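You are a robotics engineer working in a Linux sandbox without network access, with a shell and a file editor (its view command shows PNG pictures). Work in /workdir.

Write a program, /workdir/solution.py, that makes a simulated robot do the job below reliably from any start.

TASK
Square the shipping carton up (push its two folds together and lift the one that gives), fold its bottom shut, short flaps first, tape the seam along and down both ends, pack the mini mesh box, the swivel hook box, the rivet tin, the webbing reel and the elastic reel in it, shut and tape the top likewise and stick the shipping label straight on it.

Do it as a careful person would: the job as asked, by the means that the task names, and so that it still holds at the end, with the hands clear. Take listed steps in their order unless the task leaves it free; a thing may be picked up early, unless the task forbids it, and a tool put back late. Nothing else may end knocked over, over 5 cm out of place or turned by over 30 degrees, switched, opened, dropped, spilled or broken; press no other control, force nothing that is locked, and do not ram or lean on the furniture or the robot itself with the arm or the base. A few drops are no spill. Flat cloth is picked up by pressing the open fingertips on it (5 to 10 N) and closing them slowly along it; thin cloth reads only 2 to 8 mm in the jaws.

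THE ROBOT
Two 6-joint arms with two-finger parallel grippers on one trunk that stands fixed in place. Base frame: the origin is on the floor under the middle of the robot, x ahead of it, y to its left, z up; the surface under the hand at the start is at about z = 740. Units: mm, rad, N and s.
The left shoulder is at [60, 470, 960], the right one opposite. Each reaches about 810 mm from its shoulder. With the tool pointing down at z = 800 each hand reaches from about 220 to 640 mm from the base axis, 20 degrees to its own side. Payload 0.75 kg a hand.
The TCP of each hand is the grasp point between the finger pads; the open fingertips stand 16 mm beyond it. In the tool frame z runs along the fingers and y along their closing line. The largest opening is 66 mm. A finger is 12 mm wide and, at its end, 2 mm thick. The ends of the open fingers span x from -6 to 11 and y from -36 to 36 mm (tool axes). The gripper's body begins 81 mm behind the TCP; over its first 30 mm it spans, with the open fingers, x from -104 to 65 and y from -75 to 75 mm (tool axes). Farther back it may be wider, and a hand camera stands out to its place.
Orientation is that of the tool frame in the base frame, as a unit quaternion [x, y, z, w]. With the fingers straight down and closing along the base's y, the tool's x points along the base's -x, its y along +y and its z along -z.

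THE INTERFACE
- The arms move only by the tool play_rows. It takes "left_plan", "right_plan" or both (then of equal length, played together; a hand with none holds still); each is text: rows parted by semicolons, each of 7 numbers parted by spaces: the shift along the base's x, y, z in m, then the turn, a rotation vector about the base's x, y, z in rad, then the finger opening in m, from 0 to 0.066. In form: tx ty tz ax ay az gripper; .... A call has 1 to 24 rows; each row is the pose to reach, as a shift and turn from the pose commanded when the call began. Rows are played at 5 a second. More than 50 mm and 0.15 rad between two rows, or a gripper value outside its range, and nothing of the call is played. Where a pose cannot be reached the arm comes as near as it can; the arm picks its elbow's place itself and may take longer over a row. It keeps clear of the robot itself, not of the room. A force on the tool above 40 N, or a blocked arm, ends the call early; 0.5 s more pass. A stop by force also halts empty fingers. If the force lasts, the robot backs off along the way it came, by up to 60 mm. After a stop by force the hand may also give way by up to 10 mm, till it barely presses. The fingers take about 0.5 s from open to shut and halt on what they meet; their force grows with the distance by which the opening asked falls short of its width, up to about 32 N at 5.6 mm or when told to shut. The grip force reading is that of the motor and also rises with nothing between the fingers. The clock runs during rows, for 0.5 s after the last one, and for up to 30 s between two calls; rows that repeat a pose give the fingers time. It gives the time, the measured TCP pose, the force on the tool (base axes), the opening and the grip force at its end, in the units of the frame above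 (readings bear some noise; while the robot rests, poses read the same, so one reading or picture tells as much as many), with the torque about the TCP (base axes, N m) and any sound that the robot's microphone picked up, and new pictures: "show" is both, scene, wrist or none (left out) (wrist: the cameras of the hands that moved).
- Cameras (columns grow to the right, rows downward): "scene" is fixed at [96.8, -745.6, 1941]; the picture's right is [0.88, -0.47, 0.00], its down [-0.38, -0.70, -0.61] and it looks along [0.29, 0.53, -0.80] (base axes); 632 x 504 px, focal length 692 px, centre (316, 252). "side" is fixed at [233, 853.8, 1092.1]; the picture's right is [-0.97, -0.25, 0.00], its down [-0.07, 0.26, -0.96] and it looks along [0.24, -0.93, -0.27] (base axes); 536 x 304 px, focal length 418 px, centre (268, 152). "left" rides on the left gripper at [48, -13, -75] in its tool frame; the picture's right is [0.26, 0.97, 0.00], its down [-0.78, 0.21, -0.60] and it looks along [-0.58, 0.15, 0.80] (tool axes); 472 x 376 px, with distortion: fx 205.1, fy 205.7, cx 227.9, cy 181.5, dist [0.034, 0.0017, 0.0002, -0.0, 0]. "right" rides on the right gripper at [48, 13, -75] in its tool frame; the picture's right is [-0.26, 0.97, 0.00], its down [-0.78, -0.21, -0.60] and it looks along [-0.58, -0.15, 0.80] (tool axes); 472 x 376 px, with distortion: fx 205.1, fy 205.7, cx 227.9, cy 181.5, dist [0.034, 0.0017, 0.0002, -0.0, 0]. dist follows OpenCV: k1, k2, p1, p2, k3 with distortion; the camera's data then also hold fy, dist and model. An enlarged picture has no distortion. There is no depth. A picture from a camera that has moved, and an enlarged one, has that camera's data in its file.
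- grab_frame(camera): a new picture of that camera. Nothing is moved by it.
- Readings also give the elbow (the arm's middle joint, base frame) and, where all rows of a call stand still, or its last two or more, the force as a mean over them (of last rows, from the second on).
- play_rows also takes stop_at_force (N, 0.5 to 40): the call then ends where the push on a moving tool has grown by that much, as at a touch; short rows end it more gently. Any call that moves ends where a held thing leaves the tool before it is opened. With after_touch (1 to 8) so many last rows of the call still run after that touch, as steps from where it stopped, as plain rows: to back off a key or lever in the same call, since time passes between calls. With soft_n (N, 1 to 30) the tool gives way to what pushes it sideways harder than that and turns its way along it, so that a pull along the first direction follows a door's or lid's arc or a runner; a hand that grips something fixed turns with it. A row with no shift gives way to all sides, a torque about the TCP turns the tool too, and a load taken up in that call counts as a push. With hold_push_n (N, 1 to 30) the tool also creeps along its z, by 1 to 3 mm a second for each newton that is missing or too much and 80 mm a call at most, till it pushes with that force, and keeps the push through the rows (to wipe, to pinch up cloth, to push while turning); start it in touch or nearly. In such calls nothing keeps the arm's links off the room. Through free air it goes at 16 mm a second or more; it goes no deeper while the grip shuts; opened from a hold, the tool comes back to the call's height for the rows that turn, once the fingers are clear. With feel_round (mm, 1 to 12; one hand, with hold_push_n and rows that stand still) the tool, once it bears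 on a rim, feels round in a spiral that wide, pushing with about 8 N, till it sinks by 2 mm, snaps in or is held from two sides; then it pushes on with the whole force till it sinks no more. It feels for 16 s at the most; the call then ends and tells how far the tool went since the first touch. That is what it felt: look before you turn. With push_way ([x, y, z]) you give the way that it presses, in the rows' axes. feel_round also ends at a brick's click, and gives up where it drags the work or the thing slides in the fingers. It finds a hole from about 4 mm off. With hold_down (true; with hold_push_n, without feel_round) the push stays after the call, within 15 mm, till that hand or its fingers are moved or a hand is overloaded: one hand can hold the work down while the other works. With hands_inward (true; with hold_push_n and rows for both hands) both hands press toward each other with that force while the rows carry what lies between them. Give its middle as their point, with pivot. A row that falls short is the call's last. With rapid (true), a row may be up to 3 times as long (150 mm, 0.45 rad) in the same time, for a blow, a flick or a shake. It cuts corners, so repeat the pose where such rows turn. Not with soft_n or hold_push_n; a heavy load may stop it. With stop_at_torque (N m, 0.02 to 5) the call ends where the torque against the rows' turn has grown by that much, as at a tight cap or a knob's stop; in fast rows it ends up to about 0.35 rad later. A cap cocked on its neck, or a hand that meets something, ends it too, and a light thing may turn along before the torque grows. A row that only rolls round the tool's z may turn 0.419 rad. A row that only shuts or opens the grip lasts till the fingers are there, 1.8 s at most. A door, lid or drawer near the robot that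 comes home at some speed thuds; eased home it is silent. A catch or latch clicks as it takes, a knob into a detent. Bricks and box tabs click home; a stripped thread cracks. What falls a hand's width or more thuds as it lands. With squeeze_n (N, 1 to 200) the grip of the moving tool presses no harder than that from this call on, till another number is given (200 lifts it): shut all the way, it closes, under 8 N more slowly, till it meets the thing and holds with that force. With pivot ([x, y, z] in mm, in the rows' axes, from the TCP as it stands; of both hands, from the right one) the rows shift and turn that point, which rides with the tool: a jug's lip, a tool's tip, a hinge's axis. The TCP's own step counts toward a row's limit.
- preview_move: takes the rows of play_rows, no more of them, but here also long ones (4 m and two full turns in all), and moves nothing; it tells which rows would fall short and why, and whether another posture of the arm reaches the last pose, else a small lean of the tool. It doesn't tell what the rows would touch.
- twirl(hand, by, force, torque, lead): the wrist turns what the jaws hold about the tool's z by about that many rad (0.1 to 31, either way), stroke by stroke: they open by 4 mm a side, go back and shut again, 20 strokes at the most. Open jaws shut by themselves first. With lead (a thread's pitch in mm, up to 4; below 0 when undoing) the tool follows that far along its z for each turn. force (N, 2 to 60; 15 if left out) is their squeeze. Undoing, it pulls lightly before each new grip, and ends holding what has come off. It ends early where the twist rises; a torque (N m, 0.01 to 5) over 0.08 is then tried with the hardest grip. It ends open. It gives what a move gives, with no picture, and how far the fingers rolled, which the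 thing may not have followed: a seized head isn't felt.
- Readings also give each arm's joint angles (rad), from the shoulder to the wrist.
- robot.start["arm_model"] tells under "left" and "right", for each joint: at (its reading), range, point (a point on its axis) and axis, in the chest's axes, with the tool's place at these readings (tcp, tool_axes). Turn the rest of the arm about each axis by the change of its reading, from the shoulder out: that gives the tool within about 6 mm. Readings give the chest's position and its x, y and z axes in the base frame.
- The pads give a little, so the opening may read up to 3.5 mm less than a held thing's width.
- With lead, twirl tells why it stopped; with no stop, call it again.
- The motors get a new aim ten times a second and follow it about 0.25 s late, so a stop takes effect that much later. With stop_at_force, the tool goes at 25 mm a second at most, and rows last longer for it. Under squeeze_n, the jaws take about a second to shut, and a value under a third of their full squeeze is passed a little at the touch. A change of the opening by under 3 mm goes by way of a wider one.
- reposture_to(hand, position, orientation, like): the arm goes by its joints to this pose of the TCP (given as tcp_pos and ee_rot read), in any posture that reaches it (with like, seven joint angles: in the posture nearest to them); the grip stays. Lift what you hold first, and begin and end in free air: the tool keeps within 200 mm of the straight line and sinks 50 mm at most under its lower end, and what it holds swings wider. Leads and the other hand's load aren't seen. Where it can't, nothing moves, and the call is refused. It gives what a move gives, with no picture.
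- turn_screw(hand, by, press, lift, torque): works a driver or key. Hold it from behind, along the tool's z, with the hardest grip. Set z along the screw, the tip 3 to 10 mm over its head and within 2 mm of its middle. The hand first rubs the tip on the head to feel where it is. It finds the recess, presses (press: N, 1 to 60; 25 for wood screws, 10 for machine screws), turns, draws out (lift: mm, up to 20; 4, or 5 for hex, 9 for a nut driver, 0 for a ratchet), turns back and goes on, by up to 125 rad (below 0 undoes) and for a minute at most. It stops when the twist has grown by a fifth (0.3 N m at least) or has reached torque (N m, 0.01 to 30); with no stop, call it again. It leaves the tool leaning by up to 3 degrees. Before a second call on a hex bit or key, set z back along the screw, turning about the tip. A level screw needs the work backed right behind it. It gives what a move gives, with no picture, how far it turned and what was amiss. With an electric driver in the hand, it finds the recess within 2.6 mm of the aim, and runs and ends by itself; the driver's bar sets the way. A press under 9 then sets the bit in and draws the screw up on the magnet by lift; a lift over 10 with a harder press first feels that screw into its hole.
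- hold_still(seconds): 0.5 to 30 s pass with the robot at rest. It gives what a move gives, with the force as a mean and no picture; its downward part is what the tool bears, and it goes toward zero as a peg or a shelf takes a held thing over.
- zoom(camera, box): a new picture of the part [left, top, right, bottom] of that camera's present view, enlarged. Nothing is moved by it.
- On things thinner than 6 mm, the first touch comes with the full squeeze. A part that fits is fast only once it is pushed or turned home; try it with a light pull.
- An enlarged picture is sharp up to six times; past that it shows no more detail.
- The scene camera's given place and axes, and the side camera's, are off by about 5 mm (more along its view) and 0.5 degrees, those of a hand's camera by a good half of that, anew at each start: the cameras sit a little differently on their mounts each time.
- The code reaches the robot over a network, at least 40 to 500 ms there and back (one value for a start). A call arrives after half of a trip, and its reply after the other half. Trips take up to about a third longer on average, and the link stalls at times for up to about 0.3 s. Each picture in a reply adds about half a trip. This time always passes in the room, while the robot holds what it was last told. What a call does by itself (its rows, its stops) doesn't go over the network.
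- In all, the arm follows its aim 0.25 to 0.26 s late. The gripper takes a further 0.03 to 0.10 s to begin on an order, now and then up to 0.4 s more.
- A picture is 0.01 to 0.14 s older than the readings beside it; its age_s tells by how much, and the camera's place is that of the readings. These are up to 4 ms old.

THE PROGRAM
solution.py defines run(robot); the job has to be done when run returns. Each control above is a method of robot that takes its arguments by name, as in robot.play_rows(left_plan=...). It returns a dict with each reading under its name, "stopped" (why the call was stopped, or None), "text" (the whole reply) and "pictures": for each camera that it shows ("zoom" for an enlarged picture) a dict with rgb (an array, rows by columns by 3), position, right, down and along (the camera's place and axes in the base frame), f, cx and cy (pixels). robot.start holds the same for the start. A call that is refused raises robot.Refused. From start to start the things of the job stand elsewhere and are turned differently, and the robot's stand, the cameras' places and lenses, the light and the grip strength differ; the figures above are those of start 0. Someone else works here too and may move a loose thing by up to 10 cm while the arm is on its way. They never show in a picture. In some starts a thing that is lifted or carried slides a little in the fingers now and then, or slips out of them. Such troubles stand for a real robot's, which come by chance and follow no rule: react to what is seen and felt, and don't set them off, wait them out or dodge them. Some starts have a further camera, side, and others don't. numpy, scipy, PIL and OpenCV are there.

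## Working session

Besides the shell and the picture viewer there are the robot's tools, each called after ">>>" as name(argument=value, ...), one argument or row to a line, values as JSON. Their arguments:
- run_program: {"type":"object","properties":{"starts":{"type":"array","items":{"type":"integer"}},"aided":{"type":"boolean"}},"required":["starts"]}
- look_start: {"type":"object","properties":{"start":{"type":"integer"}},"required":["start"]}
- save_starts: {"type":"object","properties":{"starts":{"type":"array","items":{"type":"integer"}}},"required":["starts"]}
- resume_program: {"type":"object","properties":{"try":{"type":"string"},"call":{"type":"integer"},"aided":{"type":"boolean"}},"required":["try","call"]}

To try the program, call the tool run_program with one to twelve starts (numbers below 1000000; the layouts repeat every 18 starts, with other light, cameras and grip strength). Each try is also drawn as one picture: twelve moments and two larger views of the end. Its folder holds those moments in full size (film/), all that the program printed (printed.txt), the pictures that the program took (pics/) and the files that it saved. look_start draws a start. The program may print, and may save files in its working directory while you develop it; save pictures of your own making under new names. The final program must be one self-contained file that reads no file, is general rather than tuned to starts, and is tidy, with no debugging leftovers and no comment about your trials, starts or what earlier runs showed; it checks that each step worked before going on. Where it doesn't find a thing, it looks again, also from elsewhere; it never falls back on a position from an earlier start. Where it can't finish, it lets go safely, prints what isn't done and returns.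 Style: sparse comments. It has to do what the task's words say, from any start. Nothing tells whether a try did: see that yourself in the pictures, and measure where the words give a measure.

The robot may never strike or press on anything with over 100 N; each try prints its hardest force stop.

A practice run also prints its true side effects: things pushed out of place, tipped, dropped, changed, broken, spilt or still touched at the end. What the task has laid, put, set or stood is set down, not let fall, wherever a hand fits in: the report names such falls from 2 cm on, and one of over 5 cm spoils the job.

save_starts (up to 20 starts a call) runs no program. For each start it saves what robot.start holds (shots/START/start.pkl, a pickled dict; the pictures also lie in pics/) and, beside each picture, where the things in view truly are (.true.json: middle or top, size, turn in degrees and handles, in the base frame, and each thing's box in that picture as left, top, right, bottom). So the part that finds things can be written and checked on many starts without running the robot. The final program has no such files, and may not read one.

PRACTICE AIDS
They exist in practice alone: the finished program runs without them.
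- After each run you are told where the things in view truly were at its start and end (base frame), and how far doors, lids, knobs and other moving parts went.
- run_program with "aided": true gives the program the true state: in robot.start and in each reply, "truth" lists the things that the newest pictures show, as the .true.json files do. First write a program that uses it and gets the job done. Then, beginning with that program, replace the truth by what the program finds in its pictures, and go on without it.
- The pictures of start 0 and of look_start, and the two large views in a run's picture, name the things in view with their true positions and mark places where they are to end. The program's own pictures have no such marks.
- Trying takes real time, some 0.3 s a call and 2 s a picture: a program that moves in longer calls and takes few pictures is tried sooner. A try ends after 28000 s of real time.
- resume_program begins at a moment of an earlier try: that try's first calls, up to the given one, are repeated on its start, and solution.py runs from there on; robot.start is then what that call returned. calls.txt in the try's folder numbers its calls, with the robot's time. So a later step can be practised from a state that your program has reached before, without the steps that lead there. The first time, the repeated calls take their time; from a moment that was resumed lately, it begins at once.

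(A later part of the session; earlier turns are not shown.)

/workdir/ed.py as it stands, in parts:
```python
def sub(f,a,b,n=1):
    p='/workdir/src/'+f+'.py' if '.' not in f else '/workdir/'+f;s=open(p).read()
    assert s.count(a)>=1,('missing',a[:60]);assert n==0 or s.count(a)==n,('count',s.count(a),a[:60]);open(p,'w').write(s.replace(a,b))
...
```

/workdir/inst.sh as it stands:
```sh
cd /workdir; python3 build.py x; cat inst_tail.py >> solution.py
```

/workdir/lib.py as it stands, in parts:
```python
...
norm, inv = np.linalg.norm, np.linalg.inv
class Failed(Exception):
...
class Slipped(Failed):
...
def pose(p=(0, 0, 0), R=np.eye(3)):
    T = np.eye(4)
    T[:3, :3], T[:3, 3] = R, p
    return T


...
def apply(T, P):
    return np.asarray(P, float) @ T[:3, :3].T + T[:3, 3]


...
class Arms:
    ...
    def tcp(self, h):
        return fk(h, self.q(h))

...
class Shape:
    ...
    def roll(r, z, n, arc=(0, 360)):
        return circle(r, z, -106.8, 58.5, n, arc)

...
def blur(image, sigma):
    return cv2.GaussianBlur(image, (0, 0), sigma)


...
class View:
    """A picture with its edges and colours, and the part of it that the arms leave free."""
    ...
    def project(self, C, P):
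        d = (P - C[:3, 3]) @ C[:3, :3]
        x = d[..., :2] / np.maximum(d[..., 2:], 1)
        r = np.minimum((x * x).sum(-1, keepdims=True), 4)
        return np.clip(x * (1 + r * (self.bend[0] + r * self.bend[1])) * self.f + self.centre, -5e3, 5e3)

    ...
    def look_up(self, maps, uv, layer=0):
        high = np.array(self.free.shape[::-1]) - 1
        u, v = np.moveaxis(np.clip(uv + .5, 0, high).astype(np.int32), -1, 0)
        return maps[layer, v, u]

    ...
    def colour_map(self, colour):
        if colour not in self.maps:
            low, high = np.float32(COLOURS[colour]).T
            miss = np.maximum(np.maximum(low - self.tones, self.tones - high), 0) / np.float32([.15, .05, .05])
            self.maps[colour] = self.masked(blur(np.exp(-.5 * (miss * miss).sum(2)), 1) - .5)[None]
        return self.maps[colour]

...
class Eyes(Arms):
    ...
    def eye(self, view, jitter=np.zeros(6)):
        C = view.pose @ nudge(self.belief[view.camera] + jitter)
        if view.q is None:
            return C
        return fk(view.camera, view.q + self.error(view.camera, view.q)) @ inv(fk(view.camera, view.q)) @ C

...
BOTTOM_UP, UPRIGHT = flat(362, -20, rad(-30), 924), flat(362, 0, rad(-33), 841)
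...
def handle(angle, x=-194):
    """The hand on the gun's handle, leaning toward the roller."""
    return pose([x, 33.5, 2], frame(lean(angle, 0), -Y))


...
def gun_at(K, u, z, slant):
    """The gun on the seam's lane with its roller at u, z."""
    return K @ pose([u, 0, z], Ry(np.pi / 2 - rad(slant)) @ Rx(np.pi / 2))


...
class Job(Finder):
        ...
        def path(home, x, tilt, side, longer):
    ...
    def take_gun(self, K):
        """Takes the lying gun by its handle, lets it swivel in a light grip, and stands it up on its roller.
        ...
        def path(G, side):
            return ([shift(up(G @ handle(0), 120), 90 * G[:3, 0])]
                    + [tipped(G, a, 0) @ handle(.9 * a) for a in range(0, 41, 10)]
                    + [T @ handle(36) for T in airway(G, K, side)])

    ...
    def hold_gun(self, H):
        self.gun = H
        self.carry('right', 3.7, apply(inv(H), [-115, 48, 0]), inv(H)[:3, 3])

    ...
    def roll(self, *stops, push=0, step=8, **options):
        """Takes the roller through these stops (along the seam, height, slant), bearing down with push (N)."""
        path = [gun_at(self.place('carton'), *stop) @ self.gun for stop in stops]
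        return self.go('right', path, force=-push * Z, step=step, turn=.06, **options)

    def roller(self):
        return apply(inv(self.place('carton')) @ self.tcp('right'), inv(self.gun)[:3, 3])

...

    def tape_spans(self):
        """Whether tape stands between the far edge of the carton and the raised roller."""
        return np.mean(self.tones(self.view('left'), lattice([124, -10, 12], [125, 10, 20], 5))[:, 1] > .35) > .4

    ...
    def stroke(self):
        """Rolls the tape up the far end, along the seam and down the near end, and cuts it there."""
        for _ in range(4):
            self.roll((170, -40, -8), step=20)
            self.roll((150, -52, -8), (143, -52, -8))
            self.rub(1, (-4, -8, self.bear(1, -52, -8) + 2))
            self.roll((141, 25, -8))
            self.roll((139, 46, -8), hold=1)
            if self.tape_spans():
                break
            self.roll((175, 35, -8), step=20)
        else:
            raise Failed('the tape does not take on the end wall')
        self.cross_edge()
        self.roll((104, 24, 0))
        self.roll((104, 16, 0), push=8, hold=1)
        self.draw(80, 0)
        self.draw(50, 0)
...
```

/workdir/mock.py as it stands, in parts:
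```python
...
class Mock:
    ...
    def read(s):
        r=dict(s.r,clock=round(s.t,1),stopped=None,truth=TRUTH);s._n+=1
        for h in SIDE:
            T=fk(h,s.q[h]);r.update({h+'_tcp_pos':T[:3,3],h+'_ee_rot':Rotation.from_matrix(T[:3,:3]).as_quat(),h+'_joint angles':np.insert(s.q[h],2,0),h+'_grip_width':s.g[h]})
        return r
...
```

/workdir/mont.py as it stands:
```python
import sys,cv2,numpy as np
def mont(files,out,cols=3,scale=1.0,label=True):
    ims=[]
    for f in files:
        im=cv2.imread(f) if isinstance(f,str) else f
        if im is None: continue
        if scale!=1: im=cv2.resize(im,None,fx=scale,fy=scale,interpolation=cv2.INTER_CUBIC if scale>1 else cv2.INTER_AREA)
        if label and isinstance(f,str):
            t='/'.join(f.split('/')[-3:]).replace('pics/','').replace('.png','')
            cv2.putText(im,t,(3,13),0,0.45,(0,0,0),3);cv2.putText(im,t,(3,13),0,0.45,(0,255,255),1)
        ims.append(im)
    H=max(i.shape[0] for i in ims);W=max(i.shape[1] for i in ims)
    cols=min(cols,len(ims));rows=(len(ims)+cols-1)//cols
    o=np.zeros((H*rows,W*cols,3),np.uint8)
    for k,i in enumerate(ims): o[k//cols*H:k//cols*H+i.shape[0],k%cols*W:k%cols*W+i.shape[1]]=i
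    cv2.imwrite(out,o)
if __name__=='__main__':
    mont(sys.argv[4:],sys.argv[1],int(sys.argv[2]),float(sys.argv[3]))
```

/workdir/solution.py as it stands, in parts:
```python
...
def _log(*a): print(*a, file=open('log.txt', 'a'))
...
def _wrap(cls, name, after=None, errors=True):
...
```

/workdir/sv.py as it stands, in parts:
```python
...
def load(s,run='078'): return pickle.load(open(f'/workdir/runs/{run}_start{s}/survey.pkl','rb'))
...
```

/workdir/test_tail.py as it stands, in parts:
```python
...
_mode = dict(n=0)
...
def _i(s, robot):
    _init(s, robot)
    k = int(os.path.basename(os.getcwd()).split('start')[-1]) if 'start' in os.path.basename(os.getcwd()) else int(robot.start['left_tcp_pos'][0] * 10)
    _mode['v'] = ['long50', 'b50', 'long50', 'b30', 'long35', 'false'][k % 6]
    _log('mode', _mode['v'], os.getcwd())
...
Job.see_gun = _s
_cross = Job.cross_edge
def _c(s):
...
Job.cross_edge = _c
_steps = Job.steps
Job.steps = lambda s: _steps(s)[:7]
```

View /workdir/m.png

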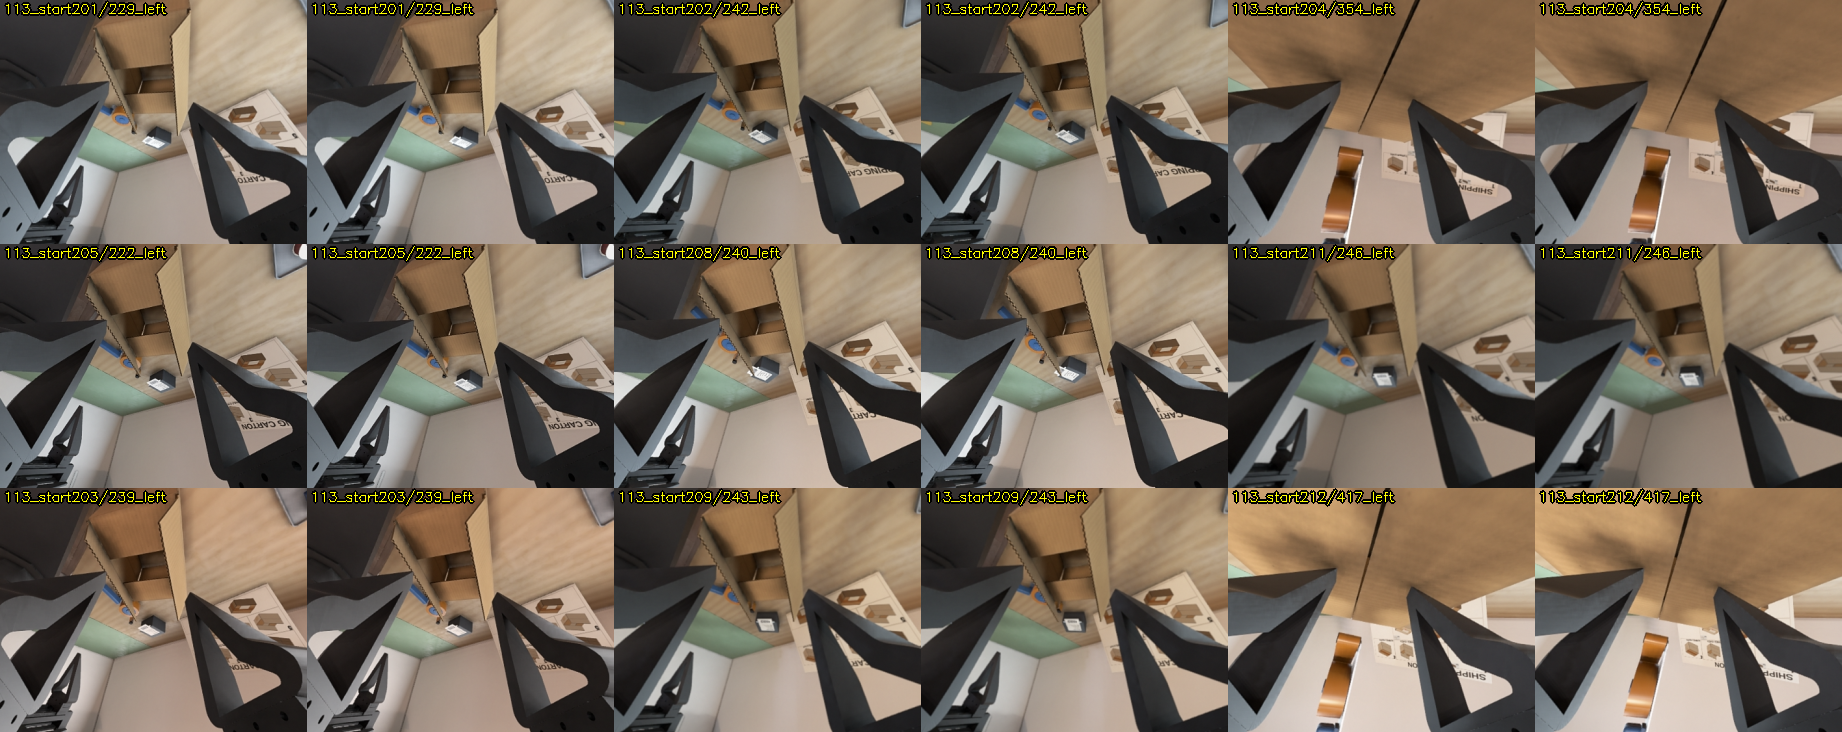

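```bash
cd /workdir && cat > strokes.py <<'E'
import glob,json,os,numpy as np,itertools
def groups(d):
    pics=sorted(glob.glob(d+'/pics/*_left.json'),key=lambda p:int(os.path.basename(p).split('_')[0]))
    out=[];cur=[];last=None
    for p in pics:
        j=json.load(open(p)); pos=np.array(j.get('position',j.get('position_mm',[0,0,0])),float)
        if last is not None and np.linalg.norm(pos-last)<8: cur.append(p[:-4]+'png')
        else:
            if len(cur)>=4: out.append(cur)
            cur=[p[:-4]+'png']
        last=pos
    if len(cur)>=4: out.append(cur)
    return out
E
python3 - <<'E'
from strokes import *
from mont import mont
print(open('runs/113_start201/pics/229_left.json').read()[:400])
fs=[]
for s in (201,202,204,205,208,211,207,210,209):
    g=groups('runs/113_start%d'%s)[0]
    if s==209: g=g[:4]+[0]
    fs+=g[-3:-1] if s!=209 else g[1:3]
mont(fs,'m.png',6,.65)
E
grep -n "^COLOURS" -A8 src/*.py
```

```text
{"position": [263.3, 153.4, 1202.6], "right": [0.7426, 0.6452, -0.1793], "down": [0.5236, -0.3924, 0.7563], "along": [0.4176, -0.6555, -0.6293], "f": 205.1, "cx": 227.9, "cy": 181.5, "fy": 205.7, "dist": [0.034, 0.0017, 0.0002, -0.0, 0], "model": "radial", "age_s": 0.043}
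src/c_shapes.py:5:COLOURS = dict(white=((.1, 9), (-.1, .12), (-.1, .15)), blue=((-9, 9), (-9, -.1), (-9, -.2)),
src/c_shapes.py-6-               orange=((-9, 9), (.25, 9), (.05, 9)), dark=((-9, -.5), (-.2, .15), (-.2, .15)),
src/c_shapes.py-7-               grey=((-1, .2), (-.15, .06), (-.15, .06)), card=((-.5, .5), (.18, .35), (.23, .4)),
src/c_shapes.py-8-               steel=((-1, 9), (-.15, .1), (-.15, .12)))
src/c_shapes.py-9-FAINT = 99
src/c_shapes.py-10-
src/c_shapes.py-11-
src/c_shapes.py-12-def cut(a, b, n):
src/c_shapes.py-13-    p = a + np.arange(n + 1)[:, None] / n * (b - a)
```

View /workdir/m.png

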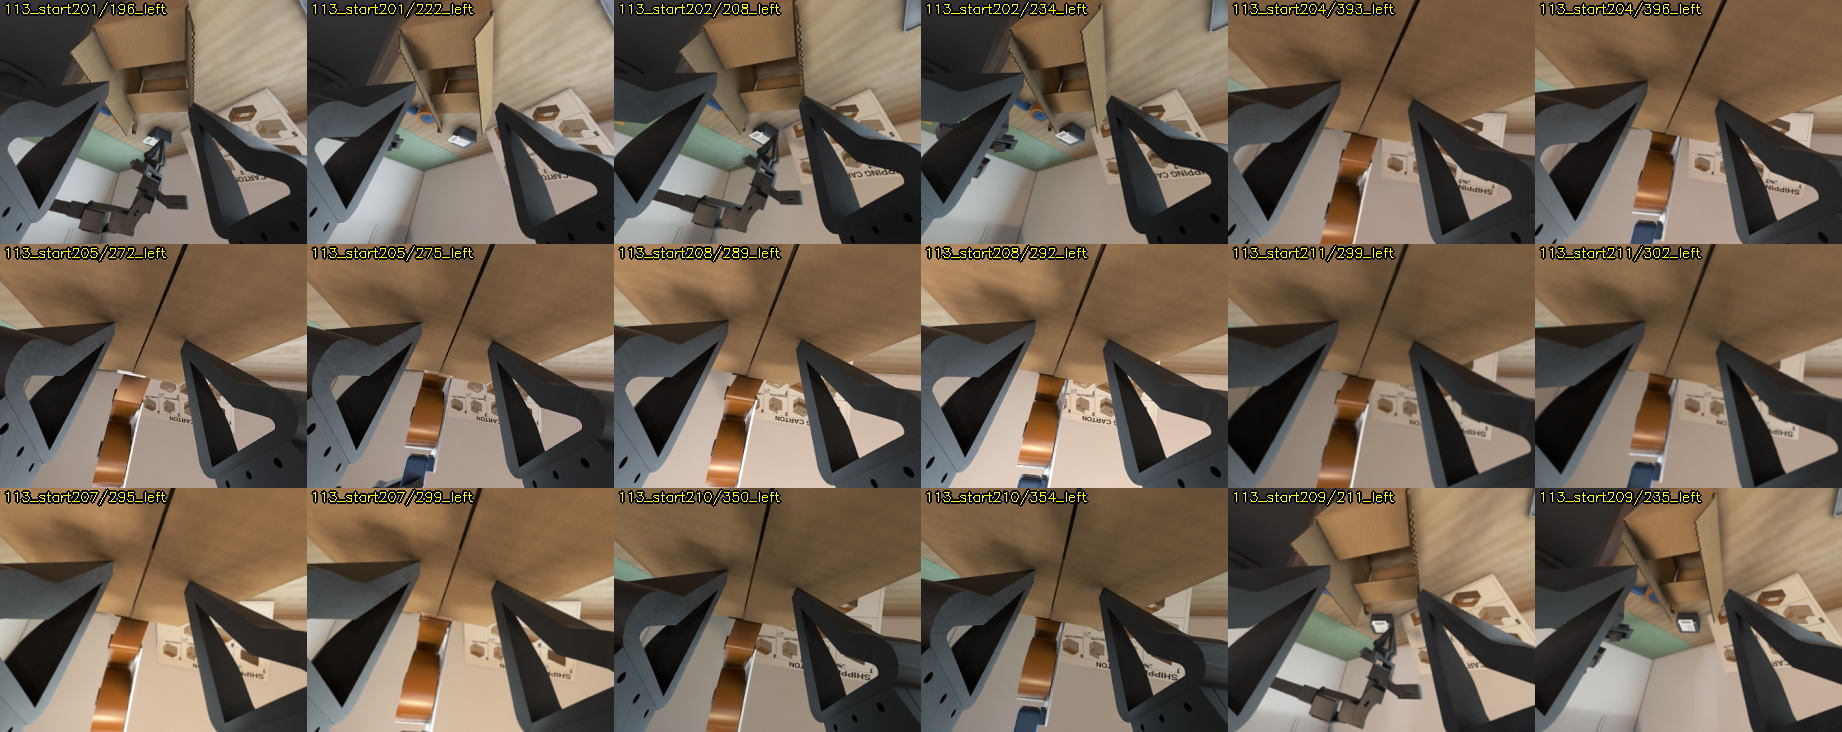

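```bash
cd /workdir && cat > rolltop.py <<'E'
from strokes import *
import cv2,sys
from multiprocessing import Pool
def red(f):
    rgb=cv2.imread(f)[...,::-1].astype(np.float32)
    m=cv2.GaussianBlur(rgb,(0,0),.7)@np.float32([[.3,1,0],[.5,-1,1],[.2,0,-1]])
    return m[...,1]/(m[...,0]+10)
def top(f):
    r=cv2.blur(red(f),(15,1))[:,120:260].max(1)
    rows=np.where(r[230:]>.3)[0]
    return 375-(230+rows.max()) if len(rows) else 999, r[330:].min()
def one(d):
    out=[]
    for g in groups(d):
        j=json.load(open(g[0][:-3]+'json'))
        if j['position'][2]>1060: continue
        out.append((d,os.path.basename(g[-2]),[top(f)[0] for f in g[-4:]],round(float(top(g[-2])[1]),2)))
    return out
if __name__=='__main__':
    ds=sorted(glob.glob('runs/11[0-3]_*')+glob.glob('runs/109_*'))
    with Pool(8) as p:
        for o in p.map(one,ds):
            for x in o: print(x[0][5:],x[1][:4],*x[2],x[3],end=' | ')
            print()
E
python3 rolltop.py
```

```text
109_start171 309_ 23 0 0 0 0.28 | 109_start171 645_ 24 0 0 0 0.11 | 
109_start177 304_ 26 0 0 0 0.33 | 109_start177 640_ 23 0 0 0 0.39 | 109_start177 735_ 24 0 0 0 0.35 | 109_start177 829_ 20 0 0 0 0.41 | 
109_start178 291_ 29 0 0 0 0.43 | 109_start178 645_ 29 0 0 0 0.45 | 
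109_start180 291_ 19 0 0 0 0.36 | 109_start180 629_ 14 0 0 0 0.36 | 
109_start181 308_ 28 5 0 0 0.32 | 109_start181 407_ 33 2 2 0 0.28 | 109_start181 739_ 24 0 0 0 0.34 | 
109_start182 324_ 23 0 0 0 0.33 | 109_start182 662_ 21 4 0 0 0.38 | 
109_start183 314_ 26 0 0 0 0.3 | 109_start183 650_ 18 0 0 0 0.31 | 
109_start184 297_ 19 2 0 0 0.33 | 109_start184 649_ 18 0 0 0 0.34 | 
109_start185 290_ 26 8 0 0 0.39 | 109_start185 638_ 25 0 0 0 0.39 | 109_start185 763_ 22 2 0 0 0.46 | 
109_start186 422_ 24 0 0 0 0.3 | 109_start186 754_ 22 0 0 0 0.24 | 
109_start187 296_ 33 21 20 20 0.11 | 109_start187 645_ 22 20 20 20 0.18 | 
109_start188 302_ 24 0 0 0 0.38 | 109_start188 634_ 27 0 0 0 0.34 | 
110_start189 329_ 27 0 0 0 0.32 | 110_start189 663_ 23 0 0 0 0.46 | 
110_start190 311_ 22 0 0 0 0.32 | 110_start190 658_ 23 0 0 0 0.34 | 
110_start191 300_ 31 3 0 0 0.31 | 110_start191 637_ 23 0 0 0 0.33 | 
110_start192 306_ 18 0 0 0 0.18 | 110_start192 631_ 19 0 0 0 0.29 | 
110_start193 308_ 16 0 0 0 0.29 | 
110_start194 327_ 29 1 0 0 0.48 | 110_start194 689_ 28 2 0 0 0.41 | 
110_start195 306_ 23 0 0 0 0.33 | 110_start195 642_ 21 0 0 0 0.3 | 
110_start196 301_ 23 0 0 0 0.37 | 110_start196 656_ 17 0 0 0 0.25 | 
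110_start197 313_ 27 0 0 0 0.26 | 110_start197 658_ 18 0 0 0 0.22 | 
110_start198 298_ 25 0 0 0 0.27 | 110_start198 652_ 23 0 0 0 0.29 | 
110_start199 282_ 25 0 0 0 0.3 | 110_start199 623_ 28 0 0 0 0.33 | 
110_start200 300_ 22 0 0 0 0.33 | 110_start200 645_ 17 0 0 0 0.35 | 
111_start177 305_ 29 0 0 0 0.32 | 
111_start190 406_ 23 0 0 0 0.34 | 111_start190 762_ 19 0 0 0 0.33 | 
111_start193 291_ 32 0 0 0 0.28 | 
111_start198 296_ 31 0 0 0 0.26 | 111_start198 669_ 18 0 0 0 0.3 | 
112_start201 311_ 32 0 0 0 0.39 | 112_start201 655_ 26 0 0 0 0.37 | 
112_start202 294_ 23 0 0 0 0.36 | 112_start202 628_ 23 0 0 0 0.36 | 
112_start203 291_ 29 0 0 0 0.4 | 112_start203 637_ 28 0 0 0 0.39 | 
112_start204 308_ 20 0 0 0 0.36 | 112_start204 654_ 20 63 64 80 0.12 | 
112_start205 277_ 32 0 0 0 0.36 | 112_start205 609_ 25 0 0 0 0.33 | 
112_start206 314_ 18 0 0 0 0.34 | 112_start206 652_ 21 0 0 0 0.3 | 
112_start207 296_ 23 0 0 0 0.19 | 112_start207 620_ 23 0 0 0 0.39 | 
112_start208 316_ 21 0 0 0 0.27 | 112_start208 654_ 18 0 0 0 0.32 | 
112_start209 294_ 20 0 0 0 0.24 | 112_start209 622_ 16 0 0 0 0.35 | 
112_start210 285_ 23 3 0 0 0.25 | 112_start210 625_ 26 0 0 0 0.32 | 
112_start211 300_ 20 0 0 0 0.33 | 112_start211 639_ 14 0 0 0 0.32 | 
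112_start212 303_ 20 0 0 0 0.22 | 112_start212 636_ 17 0 0 0 0.19 | 
113_start201 284_ 31 3 43 84 0.09 | 
113_start202 292_ 29 0 48 85 0.11 | 113_start202 438_ 31 0 0 0 0.33 | 
113_start203 299_ 0 0 0 0 0.53 | 113_start203 402_ 23 0 0 0 0.42 | 
113_start204 396_ 21 0 53 95 0.12 | 
113_start205 275_ 32 3 67 95 0.11 | 113_start205 429_ 33 0 0 0 0.35 | 
113_start206 532_ 60 61 49 81 0.14 | 
113_start207 299_ 25 0 20 61 0.12 | 
113_start208 292_ 18 2 38 70 0.1 | 
113_start209 296_ 0 0 0 0 0.31 | 
113_start210 354_ 22 0 57 90 0.09 | 
113_start211 302_ 22 0 59 95 0.12 | 
113_start212 472_ 0 3 4 9 0.07 | 
```

```bash
cd /workdir && cat > bluetop.py <<'E'
from strokes import *
import cv2,sys
from multiprocessing import Pool
def blue(f):
    rgb=cv2.imread(f)[...,::-1].astype(np.float32)
    m=cv2.GaussianBlur(rgb,(0,0),.7)@np.float32([[.3,1,0],[.5,-1,1],[.2,0,-1]])
    t=m[...,1:]/(m[...,:1]+10)
    miss=np.maximum(t-[-.1,-.2],0)/.05
    return cv2.GaussianBlur(np.exp(-.5*(miss**2).sum(2)),(0,0),1)>.5
def top(f):
    b=cv2.blur(blue(f).astype(np.float32),(17,1))[280:,135:230].max(1)>.3
    return len(b)-np.argmax(b) if b.any() else 0
def one(d):
    out=[]
    for g in groups(d):
        j=json.load(open(g[0][:-3]+'json'))
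        if j['position'][2]>1060: continue
        out.append((d,os.path.basename(g[-2]),[top(f) for f in g[-4:-1]]))
    return out
if __name__=='__main__':
    ds=sorted(glob.glob('runs/11[0-3]_*')+glob.glob('runs/109_*'))
    with Pool(8) as p:
        for o in p.map(one,ds):
            for x in o: print(x[0][5:],x[1][:4],*x[2],end=' | ')
        print()
E
python3 bluetop.py; python3 - <<'E'
from strokes import *
from mont import mont
import cv2
from bluetop import blue
fs=[]
for d,k in (('109_start187',1),('113_start208',0),('113_start205',0),('112_start204',-1)):
    g=[g for g in groups('runs/'+d) if json.load(open(g[0][:-3]+'json'))['position'][2]<1060][k]
    for f in g[-4:-1]:
        im=cv2.imread(f); b=blue(f); im2=im.copy(); im2[b]=(0,255,0)
        fs.append(np.hstack([im[180:,110:270],im2[180:,110:270]]))
mont(fs,'m.png',3,1.5)
E
```

```text
109_start171 309_ 7 0 0 | 109_start171 645_ 5 0 0 | 109_start177 304_ 8 0 0 | 109_start177 640_ 4 0 0 | 109_start177 735_ 7 0 0 | 109_start177 829_ 0 0 0 | 109_start178 291_ 10 0 0 | 109_start178 645_ 11 0 0 | 109_start180 291_ 0 0 0 | 109_start180 629_ 0 0 0 | 109_start181 308_ 12 0 0 | 109_start181 407_ 17 0 0 | 109_start181 739_ 5 0 0 | 109_start182 324_ 7 0 0 | 109_start182 662_ 4 0 0 | 109_start183 314_ 8 0 0 | 109_start183 650_ 0 0 0 | 109_start184 297_ 4 0 0 | 109_start184 649_ 0 0 0 | 109_start185 290_ 13 0 0 | 109_start185 638_ 7 0 0 | 109_start185 763_ 5 0 0 | 109_start186 422_ 9 0 0 | 109_start186 754_ 6 0 0 | 109_start187 296_ 0 0 0 | 109_start187 645_ 0 0 0 | 109_start188 302_ 5 0 0 | 109_start188 634_ 8 0 0 | 110_start189 329_ 14 0 0 | 110_start189 663_ 6 0 0 | 110_start190 311_ 3 0 0 | 110_start190 658_ 3 0 0 | 110_start191 300_ 11 0 0 | 110_start191 637_ 0 0 0 | 110_start192 306_ 1 0 0 | 110_start192 631_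 2 0 0 | 110_start193 308_ 0 0 0 | 110_start194 327_ 13 0 0 | 110_start194 689_ 14 0 0 | 110_start195 306_ 3 0 0 | 110_start195 642_ 0 0 0 | 110_start196 301_ 2 0 0 | 110_start196 656_ 0 0 0 | 110_start197 313_ 7 0 0 | 110_start197 658_ 0 0 0 | 110_start198 298_ 7 0 0 | 110_start198 652_ 5 0 0 | 110_start199 282_ 7 0 0 | 110_start199 623_ 10 0 0 | 110_start200 300_ 5 0 0 | 110_start200 645_ 0 0 0 | 111_start177 305_ 11 0 0 | 111_start190 406_ 4 0 0 | 111_start190 762_ 0 0 0 | 111_start193 291_ 16 0 0 | 111_start198 296_ 14 0 0 | 111_start198 669_ 0 0 0 | 112_start201 311_ 12 0 0 | 112_start201 655_ 8 0 0 | 112_start202 294_ 8 0 0 | 112_start202 628_ 7 0 0 | 112_start203 291_ 8 0 0 | 112_start203 637_ 9 0 0 | 112_start204 308_ 0 0 0 | 112_start204 654_ 0 46 48 | 112_start205 277_ 13 0 0 | 112_start205 609_ 8 0 0 | 112_start206 314_ 0 0 0 | 112_start206 652_ 4 0 0 | 112_start207 296_ 7 0 0 | 112_start207 620_ 7 0 0 | 112_start208 316_ 5 0 0 | 112_start208 654_ 0 0 0 | 112_start209 294_ 0 0 0 | 112_start209 622_ 0 0 0 | 112_start210 285_ 7 0 0 | 112_start210 625_ 9 0 0 | 112_start211 300_ 0 0 0 | 112_start211 639_ 0 0 0 | 112_start212 303_ 6 0 0 | 112_start212 636_ 0 0 0 | 113_start201 284_ 11 0 19 | 113_start202 292_ 13 0 25 | 113_start202 438_ 15 0 0 | 113_start203 299_ 0 0 0 | 113_start203 402_ 9 0 0 | 113_start204 396_ 2 0 31 | 113_start205 275_ 13 0 49 | 113_start205 429_ 14 0 0 | 113_start206 532_ 42 44 27 | 113_start207 299_ 9 0 0 | 113_start208 292_ 2 0 15 | 113_start209 296_ 0 0 0 | 113_start210 354_ 7 0 36 | 113_start211 302_ 0 0 36 | 113_start212 472_ 0 0 0 | 
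```

View /workdir/m.png

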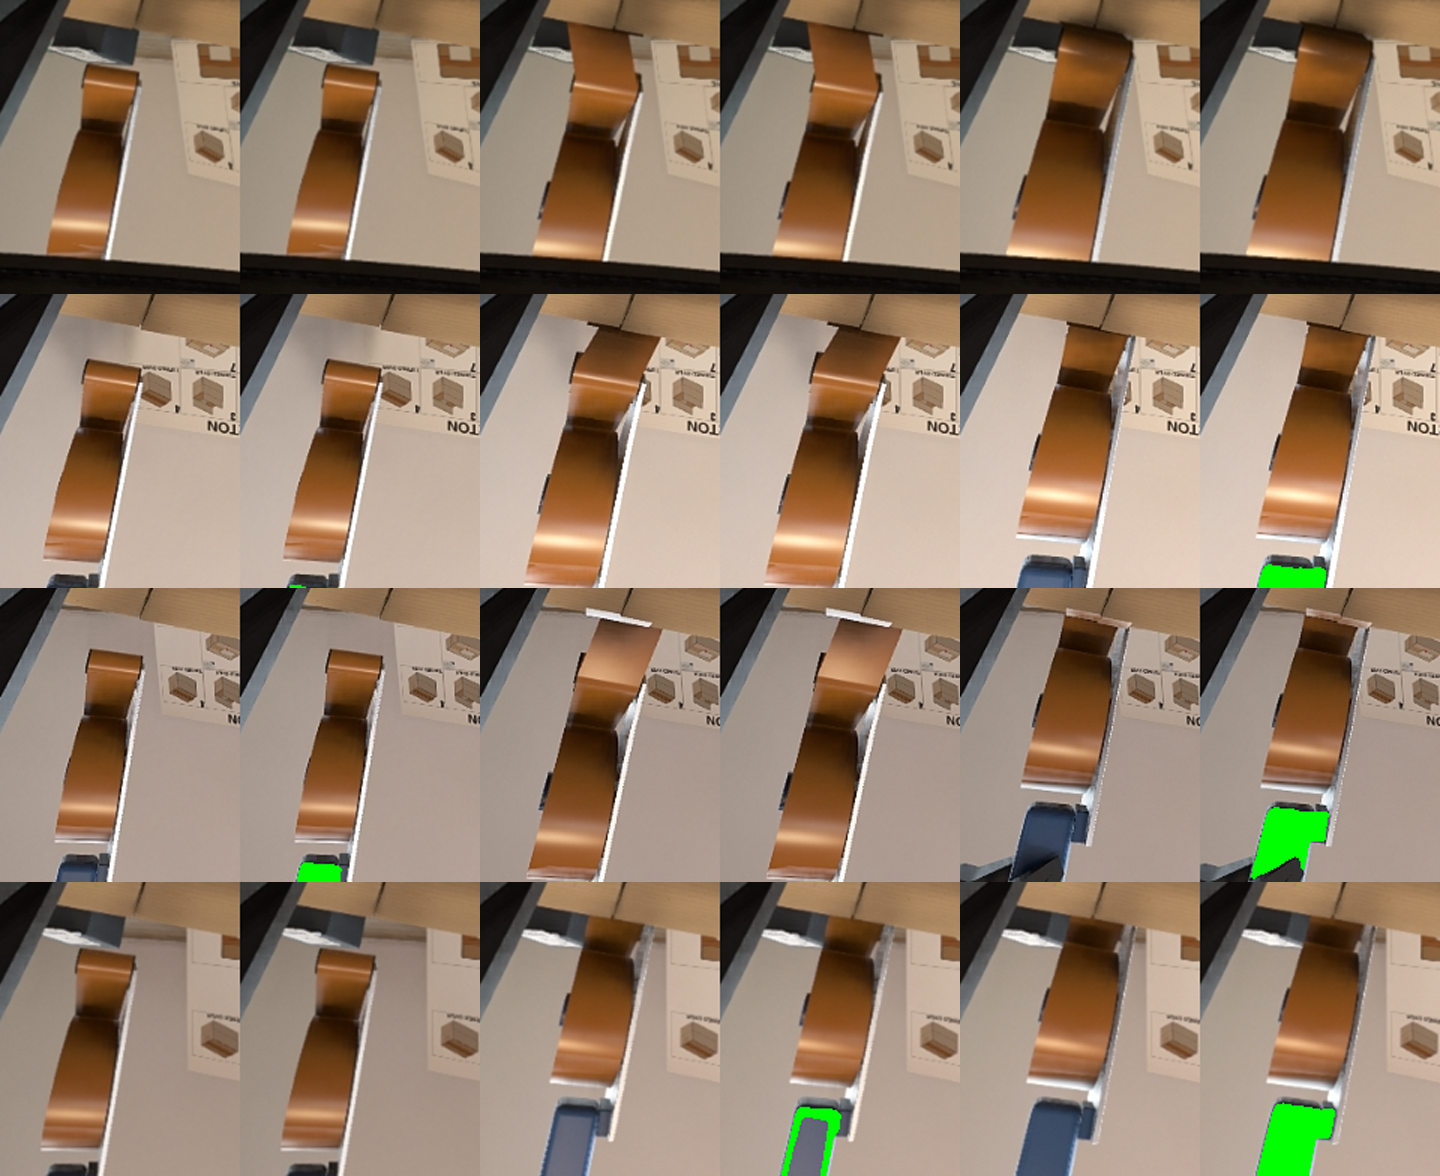

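```bash
cd /workdir && cp src_111/g_tape.py src/g_tape.py && python3 build.py x && md5sum solution.py && python3 - <<'E'
from ed import sub
sub('src/g_tape.py', '''            self.roll((139, 46, -8), hold=1)
            if self.tape_spans():
''', '''            self.raise_roller()
            if self.tape_spans():
''')
sub('src/g_tape.py', '''    def tape_spans(self):
''', '''    def gun_slide(self):
        """How far the gun has slid down in the fingers, by where the left camera shows its blue handle to begin."""
        view, slides = self.view('left'), np.arange(10, 90, 2)
        P = np.array([[slide - 170, 24, z] for slide in slides for z in range(-16, 17, 4)])
        uv = view.project(self.eye(view), apply(self.tcp('right') @ inv(self.gun), P))
        blue = view.look_up(view.colour_map('blue'), uv).reshape(len(slides), -1) > 0
        return max(slides[blue.sum(1) > 2], default=0)

    def raise_roller(self):
        """Lifts the roller above the far edge, and further by as much as the gun has slid."""
        for _ in range(4):
            self.roll((139, 46, -8), hold=1)
            slide = self.gun_slide()
            if not slide:
                return
            self.hold_gun(pose(-slide * X) @ self.gun)
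        raise Slipped('the tape gun slides in the hand')

    def tape_spans(self):
''')
s=open('test_tail.py').read()
s=s.replace("['long50', 'b50', 'long50', 'b30', 'long35', 'false'][k % 6]","['long45', 'b50', 'long45', 'b30', 'long35', 'b20', 'long45', 'b40', 'long35', 'long25', 'b15', 'long30'][k % 12]")
a=s.index('_cross = Job.cross_edge'); b=s.index('_steps = Job.steps')
s=s[:a]+'''_rub = Job.rub
def _r(s, end, *stops):
    _rub(s, end, *stops)
    if end > 0 and stops[0][0] == -4 and not _mode['n']:
        _mode['n'] = 1
        _log('true seat', s.gun[:3, 3].round())
        s.hold_gun(pose(int(_mode['v'][-2:]) * X) @ s.gun)
Job.rub = _r
_wrap(Job, 'gun_slide', lambda s, r: '   slide %s seat %s roller %s' % (r, s.gun[:3, 3].round(), s.roller().round()))
Job.fetch_gun = lambda s, K: s.take_gun(K)
_st = Job.see_tape
def _e(s):
    _st(s)
    raise Failed('test ends')
Job.see_tape = _e
def _quit(s, *a): raise RuntimeError('gun fell')
Job.hang_gun = Job.drag_gun = _quit
'''+s[b:]
open('test_tail.py','w').write(s)
E
sh inst.sh; cat test_tail.py >> solution.py; python3 -c "import ast;ast.parse(open('solution.py').read())"; awk 'length>120' lib.py; diff lib.py clean_112.py
```

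```text
728ad4aa7c72fb1c62f6e8741de38bb1  solution.py
1937,1954d1936
<     def gun_slide(self):
<         """How far the gun has slid down in the fingers, by where the left camera shows its blue handle to begin."""
<         view, slides = self.view('left'), np.arange(10, 90, 2)
<         P = np.array([[slide - 170, 24, z] for slide in slides for z in range(-16, 17, 4)])
<         uv = view.project(self.eye(view), apply(self.tcp('right') @ inv(self.gun), P))
<         blue = view.look_up(view.colour_map('blue'), uv).reshape(len(slides), -1) > 0
<         return max(slides[blue.sum(1) > 2], default=0)
< 
<     def raise_roller(self):
<         """Lifts the roller above the far edge, and further by as much as the gun has slid."""
<         for _ in range(4):
<             self.roll((139, 46, -8), hold=1)
<             slide = self.gun_slide()
<             if not slide:
<                 return
<             self.hold_gun(pose(-slide * X) @ self.gun)
<         raise Slipped('the tape gun slides in the hand')
< 
1966c1948
<             self.raise_roller()
---
>             self.roll((139, 46, -8), hold=1)
```

```bash
cd /workdir && python3 - <<'E'
from lib import *
import json
from PIL import Image
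f='runs/112_start204/pics/%s_left'
for n in (641,652):
    p=json.load(open(f%n+'.json')); p['rgb']=np.array(Image.open(f%n+'.png').convert('RGB'))
    v=View('left',p)
    class F:
        gun=handle(37,-200)
        def view(s,c): return v
        def eye(s,view): return view.pose
        def tcp(s,h): return gun_at(s.K,139,46,-8)@s.gun
    o=F()
    out=[]
    for dy in range(-40,41,10):
        o.K=UPRIGHT@pose([0,dy,0]); out.append(int(Job.gun_slide(o)))
    print(n,out)
E
```

```text
641 [0, 0, 0, 0, 0, 0, 0, 0, 0]
652 [0, 0, 74, 76, 76, 76, 76, 0, 0]
```

>>> run_program(
  starts=[201,202,203,204,205,206,207,208,209,210,211,212],
  aided=true,
)

```text
start 201: the program ran to its end; ended at 604 s after 300 calls; force stops 0; side effects: picking tray was pushed out of place; picture: runs/114_start201/film.png
truly, at the start (base frame, mm): mini mesh box middle [550.0, 313.0, 762.0], turned 96.0 degrees; shipping carton inside top [445.0, 18.0, 828.0], turned -120.0 degrees; swivel hook box middle [639.0, 277.0, 757.0], turned 96.0 degrees; rivet tin middle [629.0, 379.0, 756.0], turned 96.0 degrees; webbing reel middle [726.0, 281.0, 759.0], turned 96.0 degrees; elastic reel middle [716.0, 381.0, 765.0], turned 96.0 degrees; shipping label middle [697.0, -386.0, 815.0], turned -78.0 degrees; shipping carton back bottom flap middle [319.0, -105.0, 752.0], turned to 0.0 degrees (shut 90.0, open 0.0); shipping carton right bottom flap middle [305.0, -138.0, 745.0], turned to -0.0 degrees (shut 90.0, open 0.0); shipping carton back wall middle [400.0, -152.0, 752.0], turned to 178.0 degrees (shut 90.0, open 0.0); shipping carton front bottom flap middle [402.0, 42.0, 742.0], turned to 0.0 degrees (shut 90.0, open 0.0); shipping carton left bottom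 flap middle [423.0, 71.0, 749.0], turned to 0.0 degrees (shut 90.0, open 0.0); shipping carton right wall middle [383.0, -182.0, 745.0], turned to 2.0 degrees (shut 90.0, open 0.0); shipping carton left wall middle [501.0, 27.0, 749.0], turned to 2.0 degrees (shut 90.0, open 0.0); shipping carton back top flap middle [482.0, -198.0, 752.0], turned to 0.0 degrees (shut 90.0, open 0.0); shipping carton right top flap middle [461.0, -227.0, 745.0], turned to -0.0 degrees (shut 90.0, open 0.0)
truly, at the end (base frame, mm): shipping carton middle [310.0, -82.0, 876.0], turned -35.0 degrees; mini mesh box middle [400.0, 372.0, 762.0], turned 97.0 degrees; shipping carton inside top [360.0, -12.0, 921.0], turned -35.0 degrees; swivel hook box middle [490.0, 339.0, 757.0], turned 97.0 degrees; rivet tin middle [477.0, 441.0, 756.0], turned 97.0 degrees; webbing reel middle [577.0, 344.0, 759.0], turned 97.0 degrees; elastic reel middle [564.0, 443.0, 765.0], turned 97.0 degrees; shipping label middle [697.0, -386.0, 815.0], turned -78.0 degrees; blue tape gun middle [428.0, -409.0, 769.0], turned -2.0 degrees; picking tray middle [489.0, 384.0, 746.0], turned 97.0 degrees; shipping carton front bottom flap middle [335.0, -47.0, 927.0], turned to 90.2 degrees (shut 90.0, open 0.0); shipping carton right bottom flap middle [428.0, -58.0, 923.0], turned to 90.0 degrees (shut 90.0, open 0.0); shipping carton back wall middle [415.0, 56.0, 876.0], turned to 92.0 degrees (shut 90.0, open 0.0); shipping carton right wall middle [462.0, -84.0, 876.0], turned to 88.0 degrees (shut 90.0, open 0.0); shipping carton left wall middle [263.0, 57.0, 876.0], turned to 88.0 degrees (shut 90.0, open 0.0); shipping carton left bottom flap middle [298.0, 31.0, 923.0], turned to 90.0 degrees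 (shut 90.0, open 0.0)
truly, parts that move: shipping carton back bottom flap turns from 90 (shut) to 0 (open) degrees: 0 at the start, -1.5 to 90.3 on the way, 90.3 at the end; shipping carton right bottom flap turns from 90 (shut) to 0 (open) degrees: -0 at the start, -0 to 142.9 on the way, 90 at the end; shipping carton back wall turns from 90 (shut) to 0 (open) degrees: 178 at the start, 45 to 178 on the way, 92 at the end; shipping carton front bottom flap turns from 90 (shut) to 0 (open) degrees: 0 at the start, -1.2 to 90.3 on the way, 90.2 at the end; shipping carton left bottom flap turns from 90 (shut) to 0 (open) degrees: 0 at the start, 0 to 146.4 on the way, 90 at the end; shipping carton right wall turns from 90 (shut) to 0 (open) degrees: 2 at the start, 2 to 135 on the way, 88 at the end; shipping carton left wall turns from 90 (shut) to 0 (open) degrees: 2 at the start, 2 to 135 on the way, 88 at the end; shipping carton back top flap turns from 90 (shut) to 0 (open) degrees: 0 at the start, -0.6 to 2.6 on the way, 0.3 at the end
Stopped: test ends. Not done: taping the bottom.

start 202: the program ran to its end; ended at 598 s after 317 calls; force stops 0; side effects: picking tray was pushed out of place; picture: runs/114_start202/film.png
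truly, at the start (base frame, mm): shipping carton middle [401.0, -1.0, 742.0], turned -95.0 degrees; mini mesh box middle [512.0, 334.0, 762.0], turned 74.0 degrees; shipping carton inside top [356.0, 4.0, 828.0], turned -95.0 degrees; swivel hook box middle [582.0, 267.0, 757.0], turned 74.0 degrees; rivet tin middle [609.0, 365.0, 756.0], turned 74.0 degrees; webbing reel middle [664.0, 239.0, 759.0], turned 74.0 degrees; elastic reel middle [691.0, 335.0, 765.0], turned 74.0 degrees; shipping label middle [657.0, -380.0, 815.0], turned -90.0 degrees; shipping carton back bottom flap middle [291.0, -161.0, 752.0], turned to 0.0 degrees (shut 90.0, open 0.0); shipping carton back wall middle [385.0, -170.0, 752.0], turned to 178.0 degrees (shut 90.0, open 0.0); shipping carton front bottom flap middle [307.0, 8.0, 742.0], turned to 0.0 degrees (shut 90.0, open 0.0); navy mesh sample middle [359.0, 655.0, 757.0]; shipping carton left bottom flap middle [314.0, 43.0, 749.0], turned to 0.0 degrees (shut 90.0, open 0.0); shipping carton right bottom flap middle [292.0, -196.0, 745.0], turned to -0.0 degrees (shut 90.0, open 0.0); shipping carton left wall middle [404.0, 34.0, 749.0], turned to 2.0 degrees (shut 90.0, open 0.0); shipping carton right wall middle [381.0, -205.0, 745.0], turned to 2.0 degrees (shut 90.0, open 0.0)
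truly, at the end (base frame, mm): shipping carton middle [316.0, -83.0, 876.0], turned -32.0 degrees; mini mesh box middle [404.0, 419.0, 762.0], turned 75.0 degrees; shipping carton inside top [362.0, -9.0, 921.0], turned -32.0 degrees; swivel hook box middle [475.0, 355.0, 757.0], turned 75.0 degrees; rivet tin middle [501.0, 453.0, 756.0], turned 75.0 degrees; webbing reel middle [558.0, 328.0, 759.0], turned 75.0 degrees; elastic reel middle [583.0, 424.0, 765.0], turned 75.0 degrees; shipping label middle [657.0, -380.0, 815.0], turned -90.0 degrees; blue tape gun middle [426.0, -380.0, 769.0], turned 0.0 degrees; shipping carton front bottom flap middle [339.0, -46.0, 927.0], turned to 90.2 degrees (shut 90.0, open 0.0); picking tray middle [491.0, 397.0, 746.0], turned 75.0 degrees; shipping carton right bottom flap middle [431.0, -52.0, 923.0], turned to 90.0 degrees (shut 90.0, open 0.0); shipping carton back wall middle [412.0, 62.0, 876.0], turned to 91.5 degrees (shut 90.0, open 0.0); shipping carton right wall middle [467.0, -76.0, 876.0], turned to 88.5 degrees (shut 90.0, open 0.0); shipping carton left bottom flap middle [297.0, 31.0, 923.0], turned to 90.0 degrees (shut 90.0, open 0.0); shipping carton left wall middle [261.0, 55.0, 876.0], turned to 88.5 degrees (shut 90.0, open 0.0)
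truly, parts that move: shipping carton back bottom flap turns from 90 (shut) to 0 (open) degrees: 0 at the start, -1.4 to 90.3 on the way, 90.3 at the end; shipping carton back wall turns from 90 (shut) to 0 (open) degrees: 178 at the start, 45 to 178 on the way, 91.5 at the end; shipping carton front bottom flap turns from 90 (shut) to 0 (open) degrees: 0 at the start, -1.3 to 90.3 on the way, 90.2 at the end; shipping carton left bottom flap turns from 90 (shut) to 0 (open) degrees: 0 at the start, 0 to 146.2 on the way, 90 at the end; shipping carton right bottom flap turns from 90 (shut) to 0 (open) degrees: -0 at the start, -0 to 141.5 on the way, 90 at the end; shipping carton left wall turns from 90 (shut) to 0 (open) degrees: 2 at the start, 2 to 135 on the way, 88.5 at the end; shipping carton right wall turns from 90 (shut) to 0 (open) degrees: 2 at the start, 2 to 135 on the way, 88.5 at the end; shipping carton back top flap turns from 90 (shut) to 0 (open) degrees: 0 at the start, -1.6 to 1.6 on the way, -0.2 at the end
Stopped: test ends. Not done: taping the bottom.

start 203: the program ran to its end; ended at 612 s after 316 calls; force stops 0; side effects: picking tray was pushed out of place; picture: runs/114_start203/film.png
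truly, at the start (base frame, mm): shipping carton middle [315.0, -4.0, 742.0], turned -85.0 degrees; mini mesh box middle [648.0, 250.0, 762.0], turned -86.0 degrees; shipping carton inside top [270.0, -8.0, 828.0], turned -85.0 degrees; swivel hook box middle [560.0, 290.0, 757.0], turned -86.0 degrees; rivet tin middle [567.0, 188.0, 756.0], turned -86.0 degrees; webbing reel middle [473.0, 289.0, 759.0], turned -86.0 degrees; elastic reel middle [479.0, 189.0, 765.0], turned -86.0 degrees; shipping label middle [706.0, -410.0, 815.0], turned -89.0 degrees; shipping carton back wall middle [329.0, -174.0, 752.0], turned to 178.0 degrees (shut 90.0, open 0.0); shipping carton back top flap middle [423.0, -166.0, 752.0], turned to 0.0 degrees (shut 90.0, open 0.0); shipping carton right wall middle [332.0, -209.0, 745.0], turned to 2.0 degrees (shut 90.0, open 0.0); shipping carton back bottom flap middle [236.0, -182.0, 752.0], turned to 0.0 degrees (shut 90.0, open 0.0); shipping carton left wall middle [312.0, 31.0, 749.0], turned to 2.0 degrees (shut 90.0, open 0.0); shipping carton front top flap middle [408.0, 3.0, 742.0], turned to 0.0 degrees (shut 90.0, open 0.0); shipping carton right top flap middle [422.0, -201.0, 745.0], turned to -0.0 degrees (shut 90.0, open 0.0); shipping carton left top flap middle [402.0, 38.0, 749.0], turned to 0.0 degrees (shut 90.0, open 0.0)
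truly, at the end (base frame, mm): shipping carton middle [300.0, 5.0, 876.0], turned 2.0 degrees; mini mesh box middle [569.0, 370.0, 762.0], turned -87.0 degrees; shipping carton inside top [297.0, 91.0, 921.0], turned 2.0 degrees; swivel hook box middle [482.0, 410.0, 757.0], turned -87.0 degrees; rivet tin middle [488.0, 309.0, 756.0], turned -87.0 degrees; webbing reel middle [395.0, 410.0, 759.0], turned -87.0 degrees; elastic reel middle [400.0, 311.0, 765.0], turned -87.0 degrees; shipping label middle [706.0, -410.0, 815.0], turned -89.0 degrees; shipping carton back wall middle [301.0, 178.0, 876.0], turned to 92.3 degrees (shut 90.0, open 0.0); shipping carton back bottom flap middle [302.0, 135.0, 928.0], turned to 89.0 degrees (shut 90.0, open 0.0); blue tape gun middle [404.0, -360.0, 767.0], turned 161.0 degrees; shipping carton right bottom flap middle [379.0, 95.0, 923.0], turned to 90.0 degrees (shut 90.0, open 0.0); shipping carton back top flap middle [301.0, 177.0, 783.0], turned to 1.4 degrees (shut 90.0, open 0.0); shipping carton right wall middle [422.0, 95.0, 876.0], turned to 87.7 degrees (shut 90.0, open 0.0); shipping carton left bottom flap middle [222.0, 87.0, 923.0], turned to 90.0 degrees (shut 90.0, open 0.0); picking tray middle [479.0, 365.0, 746.0], turned -87.0 degrees
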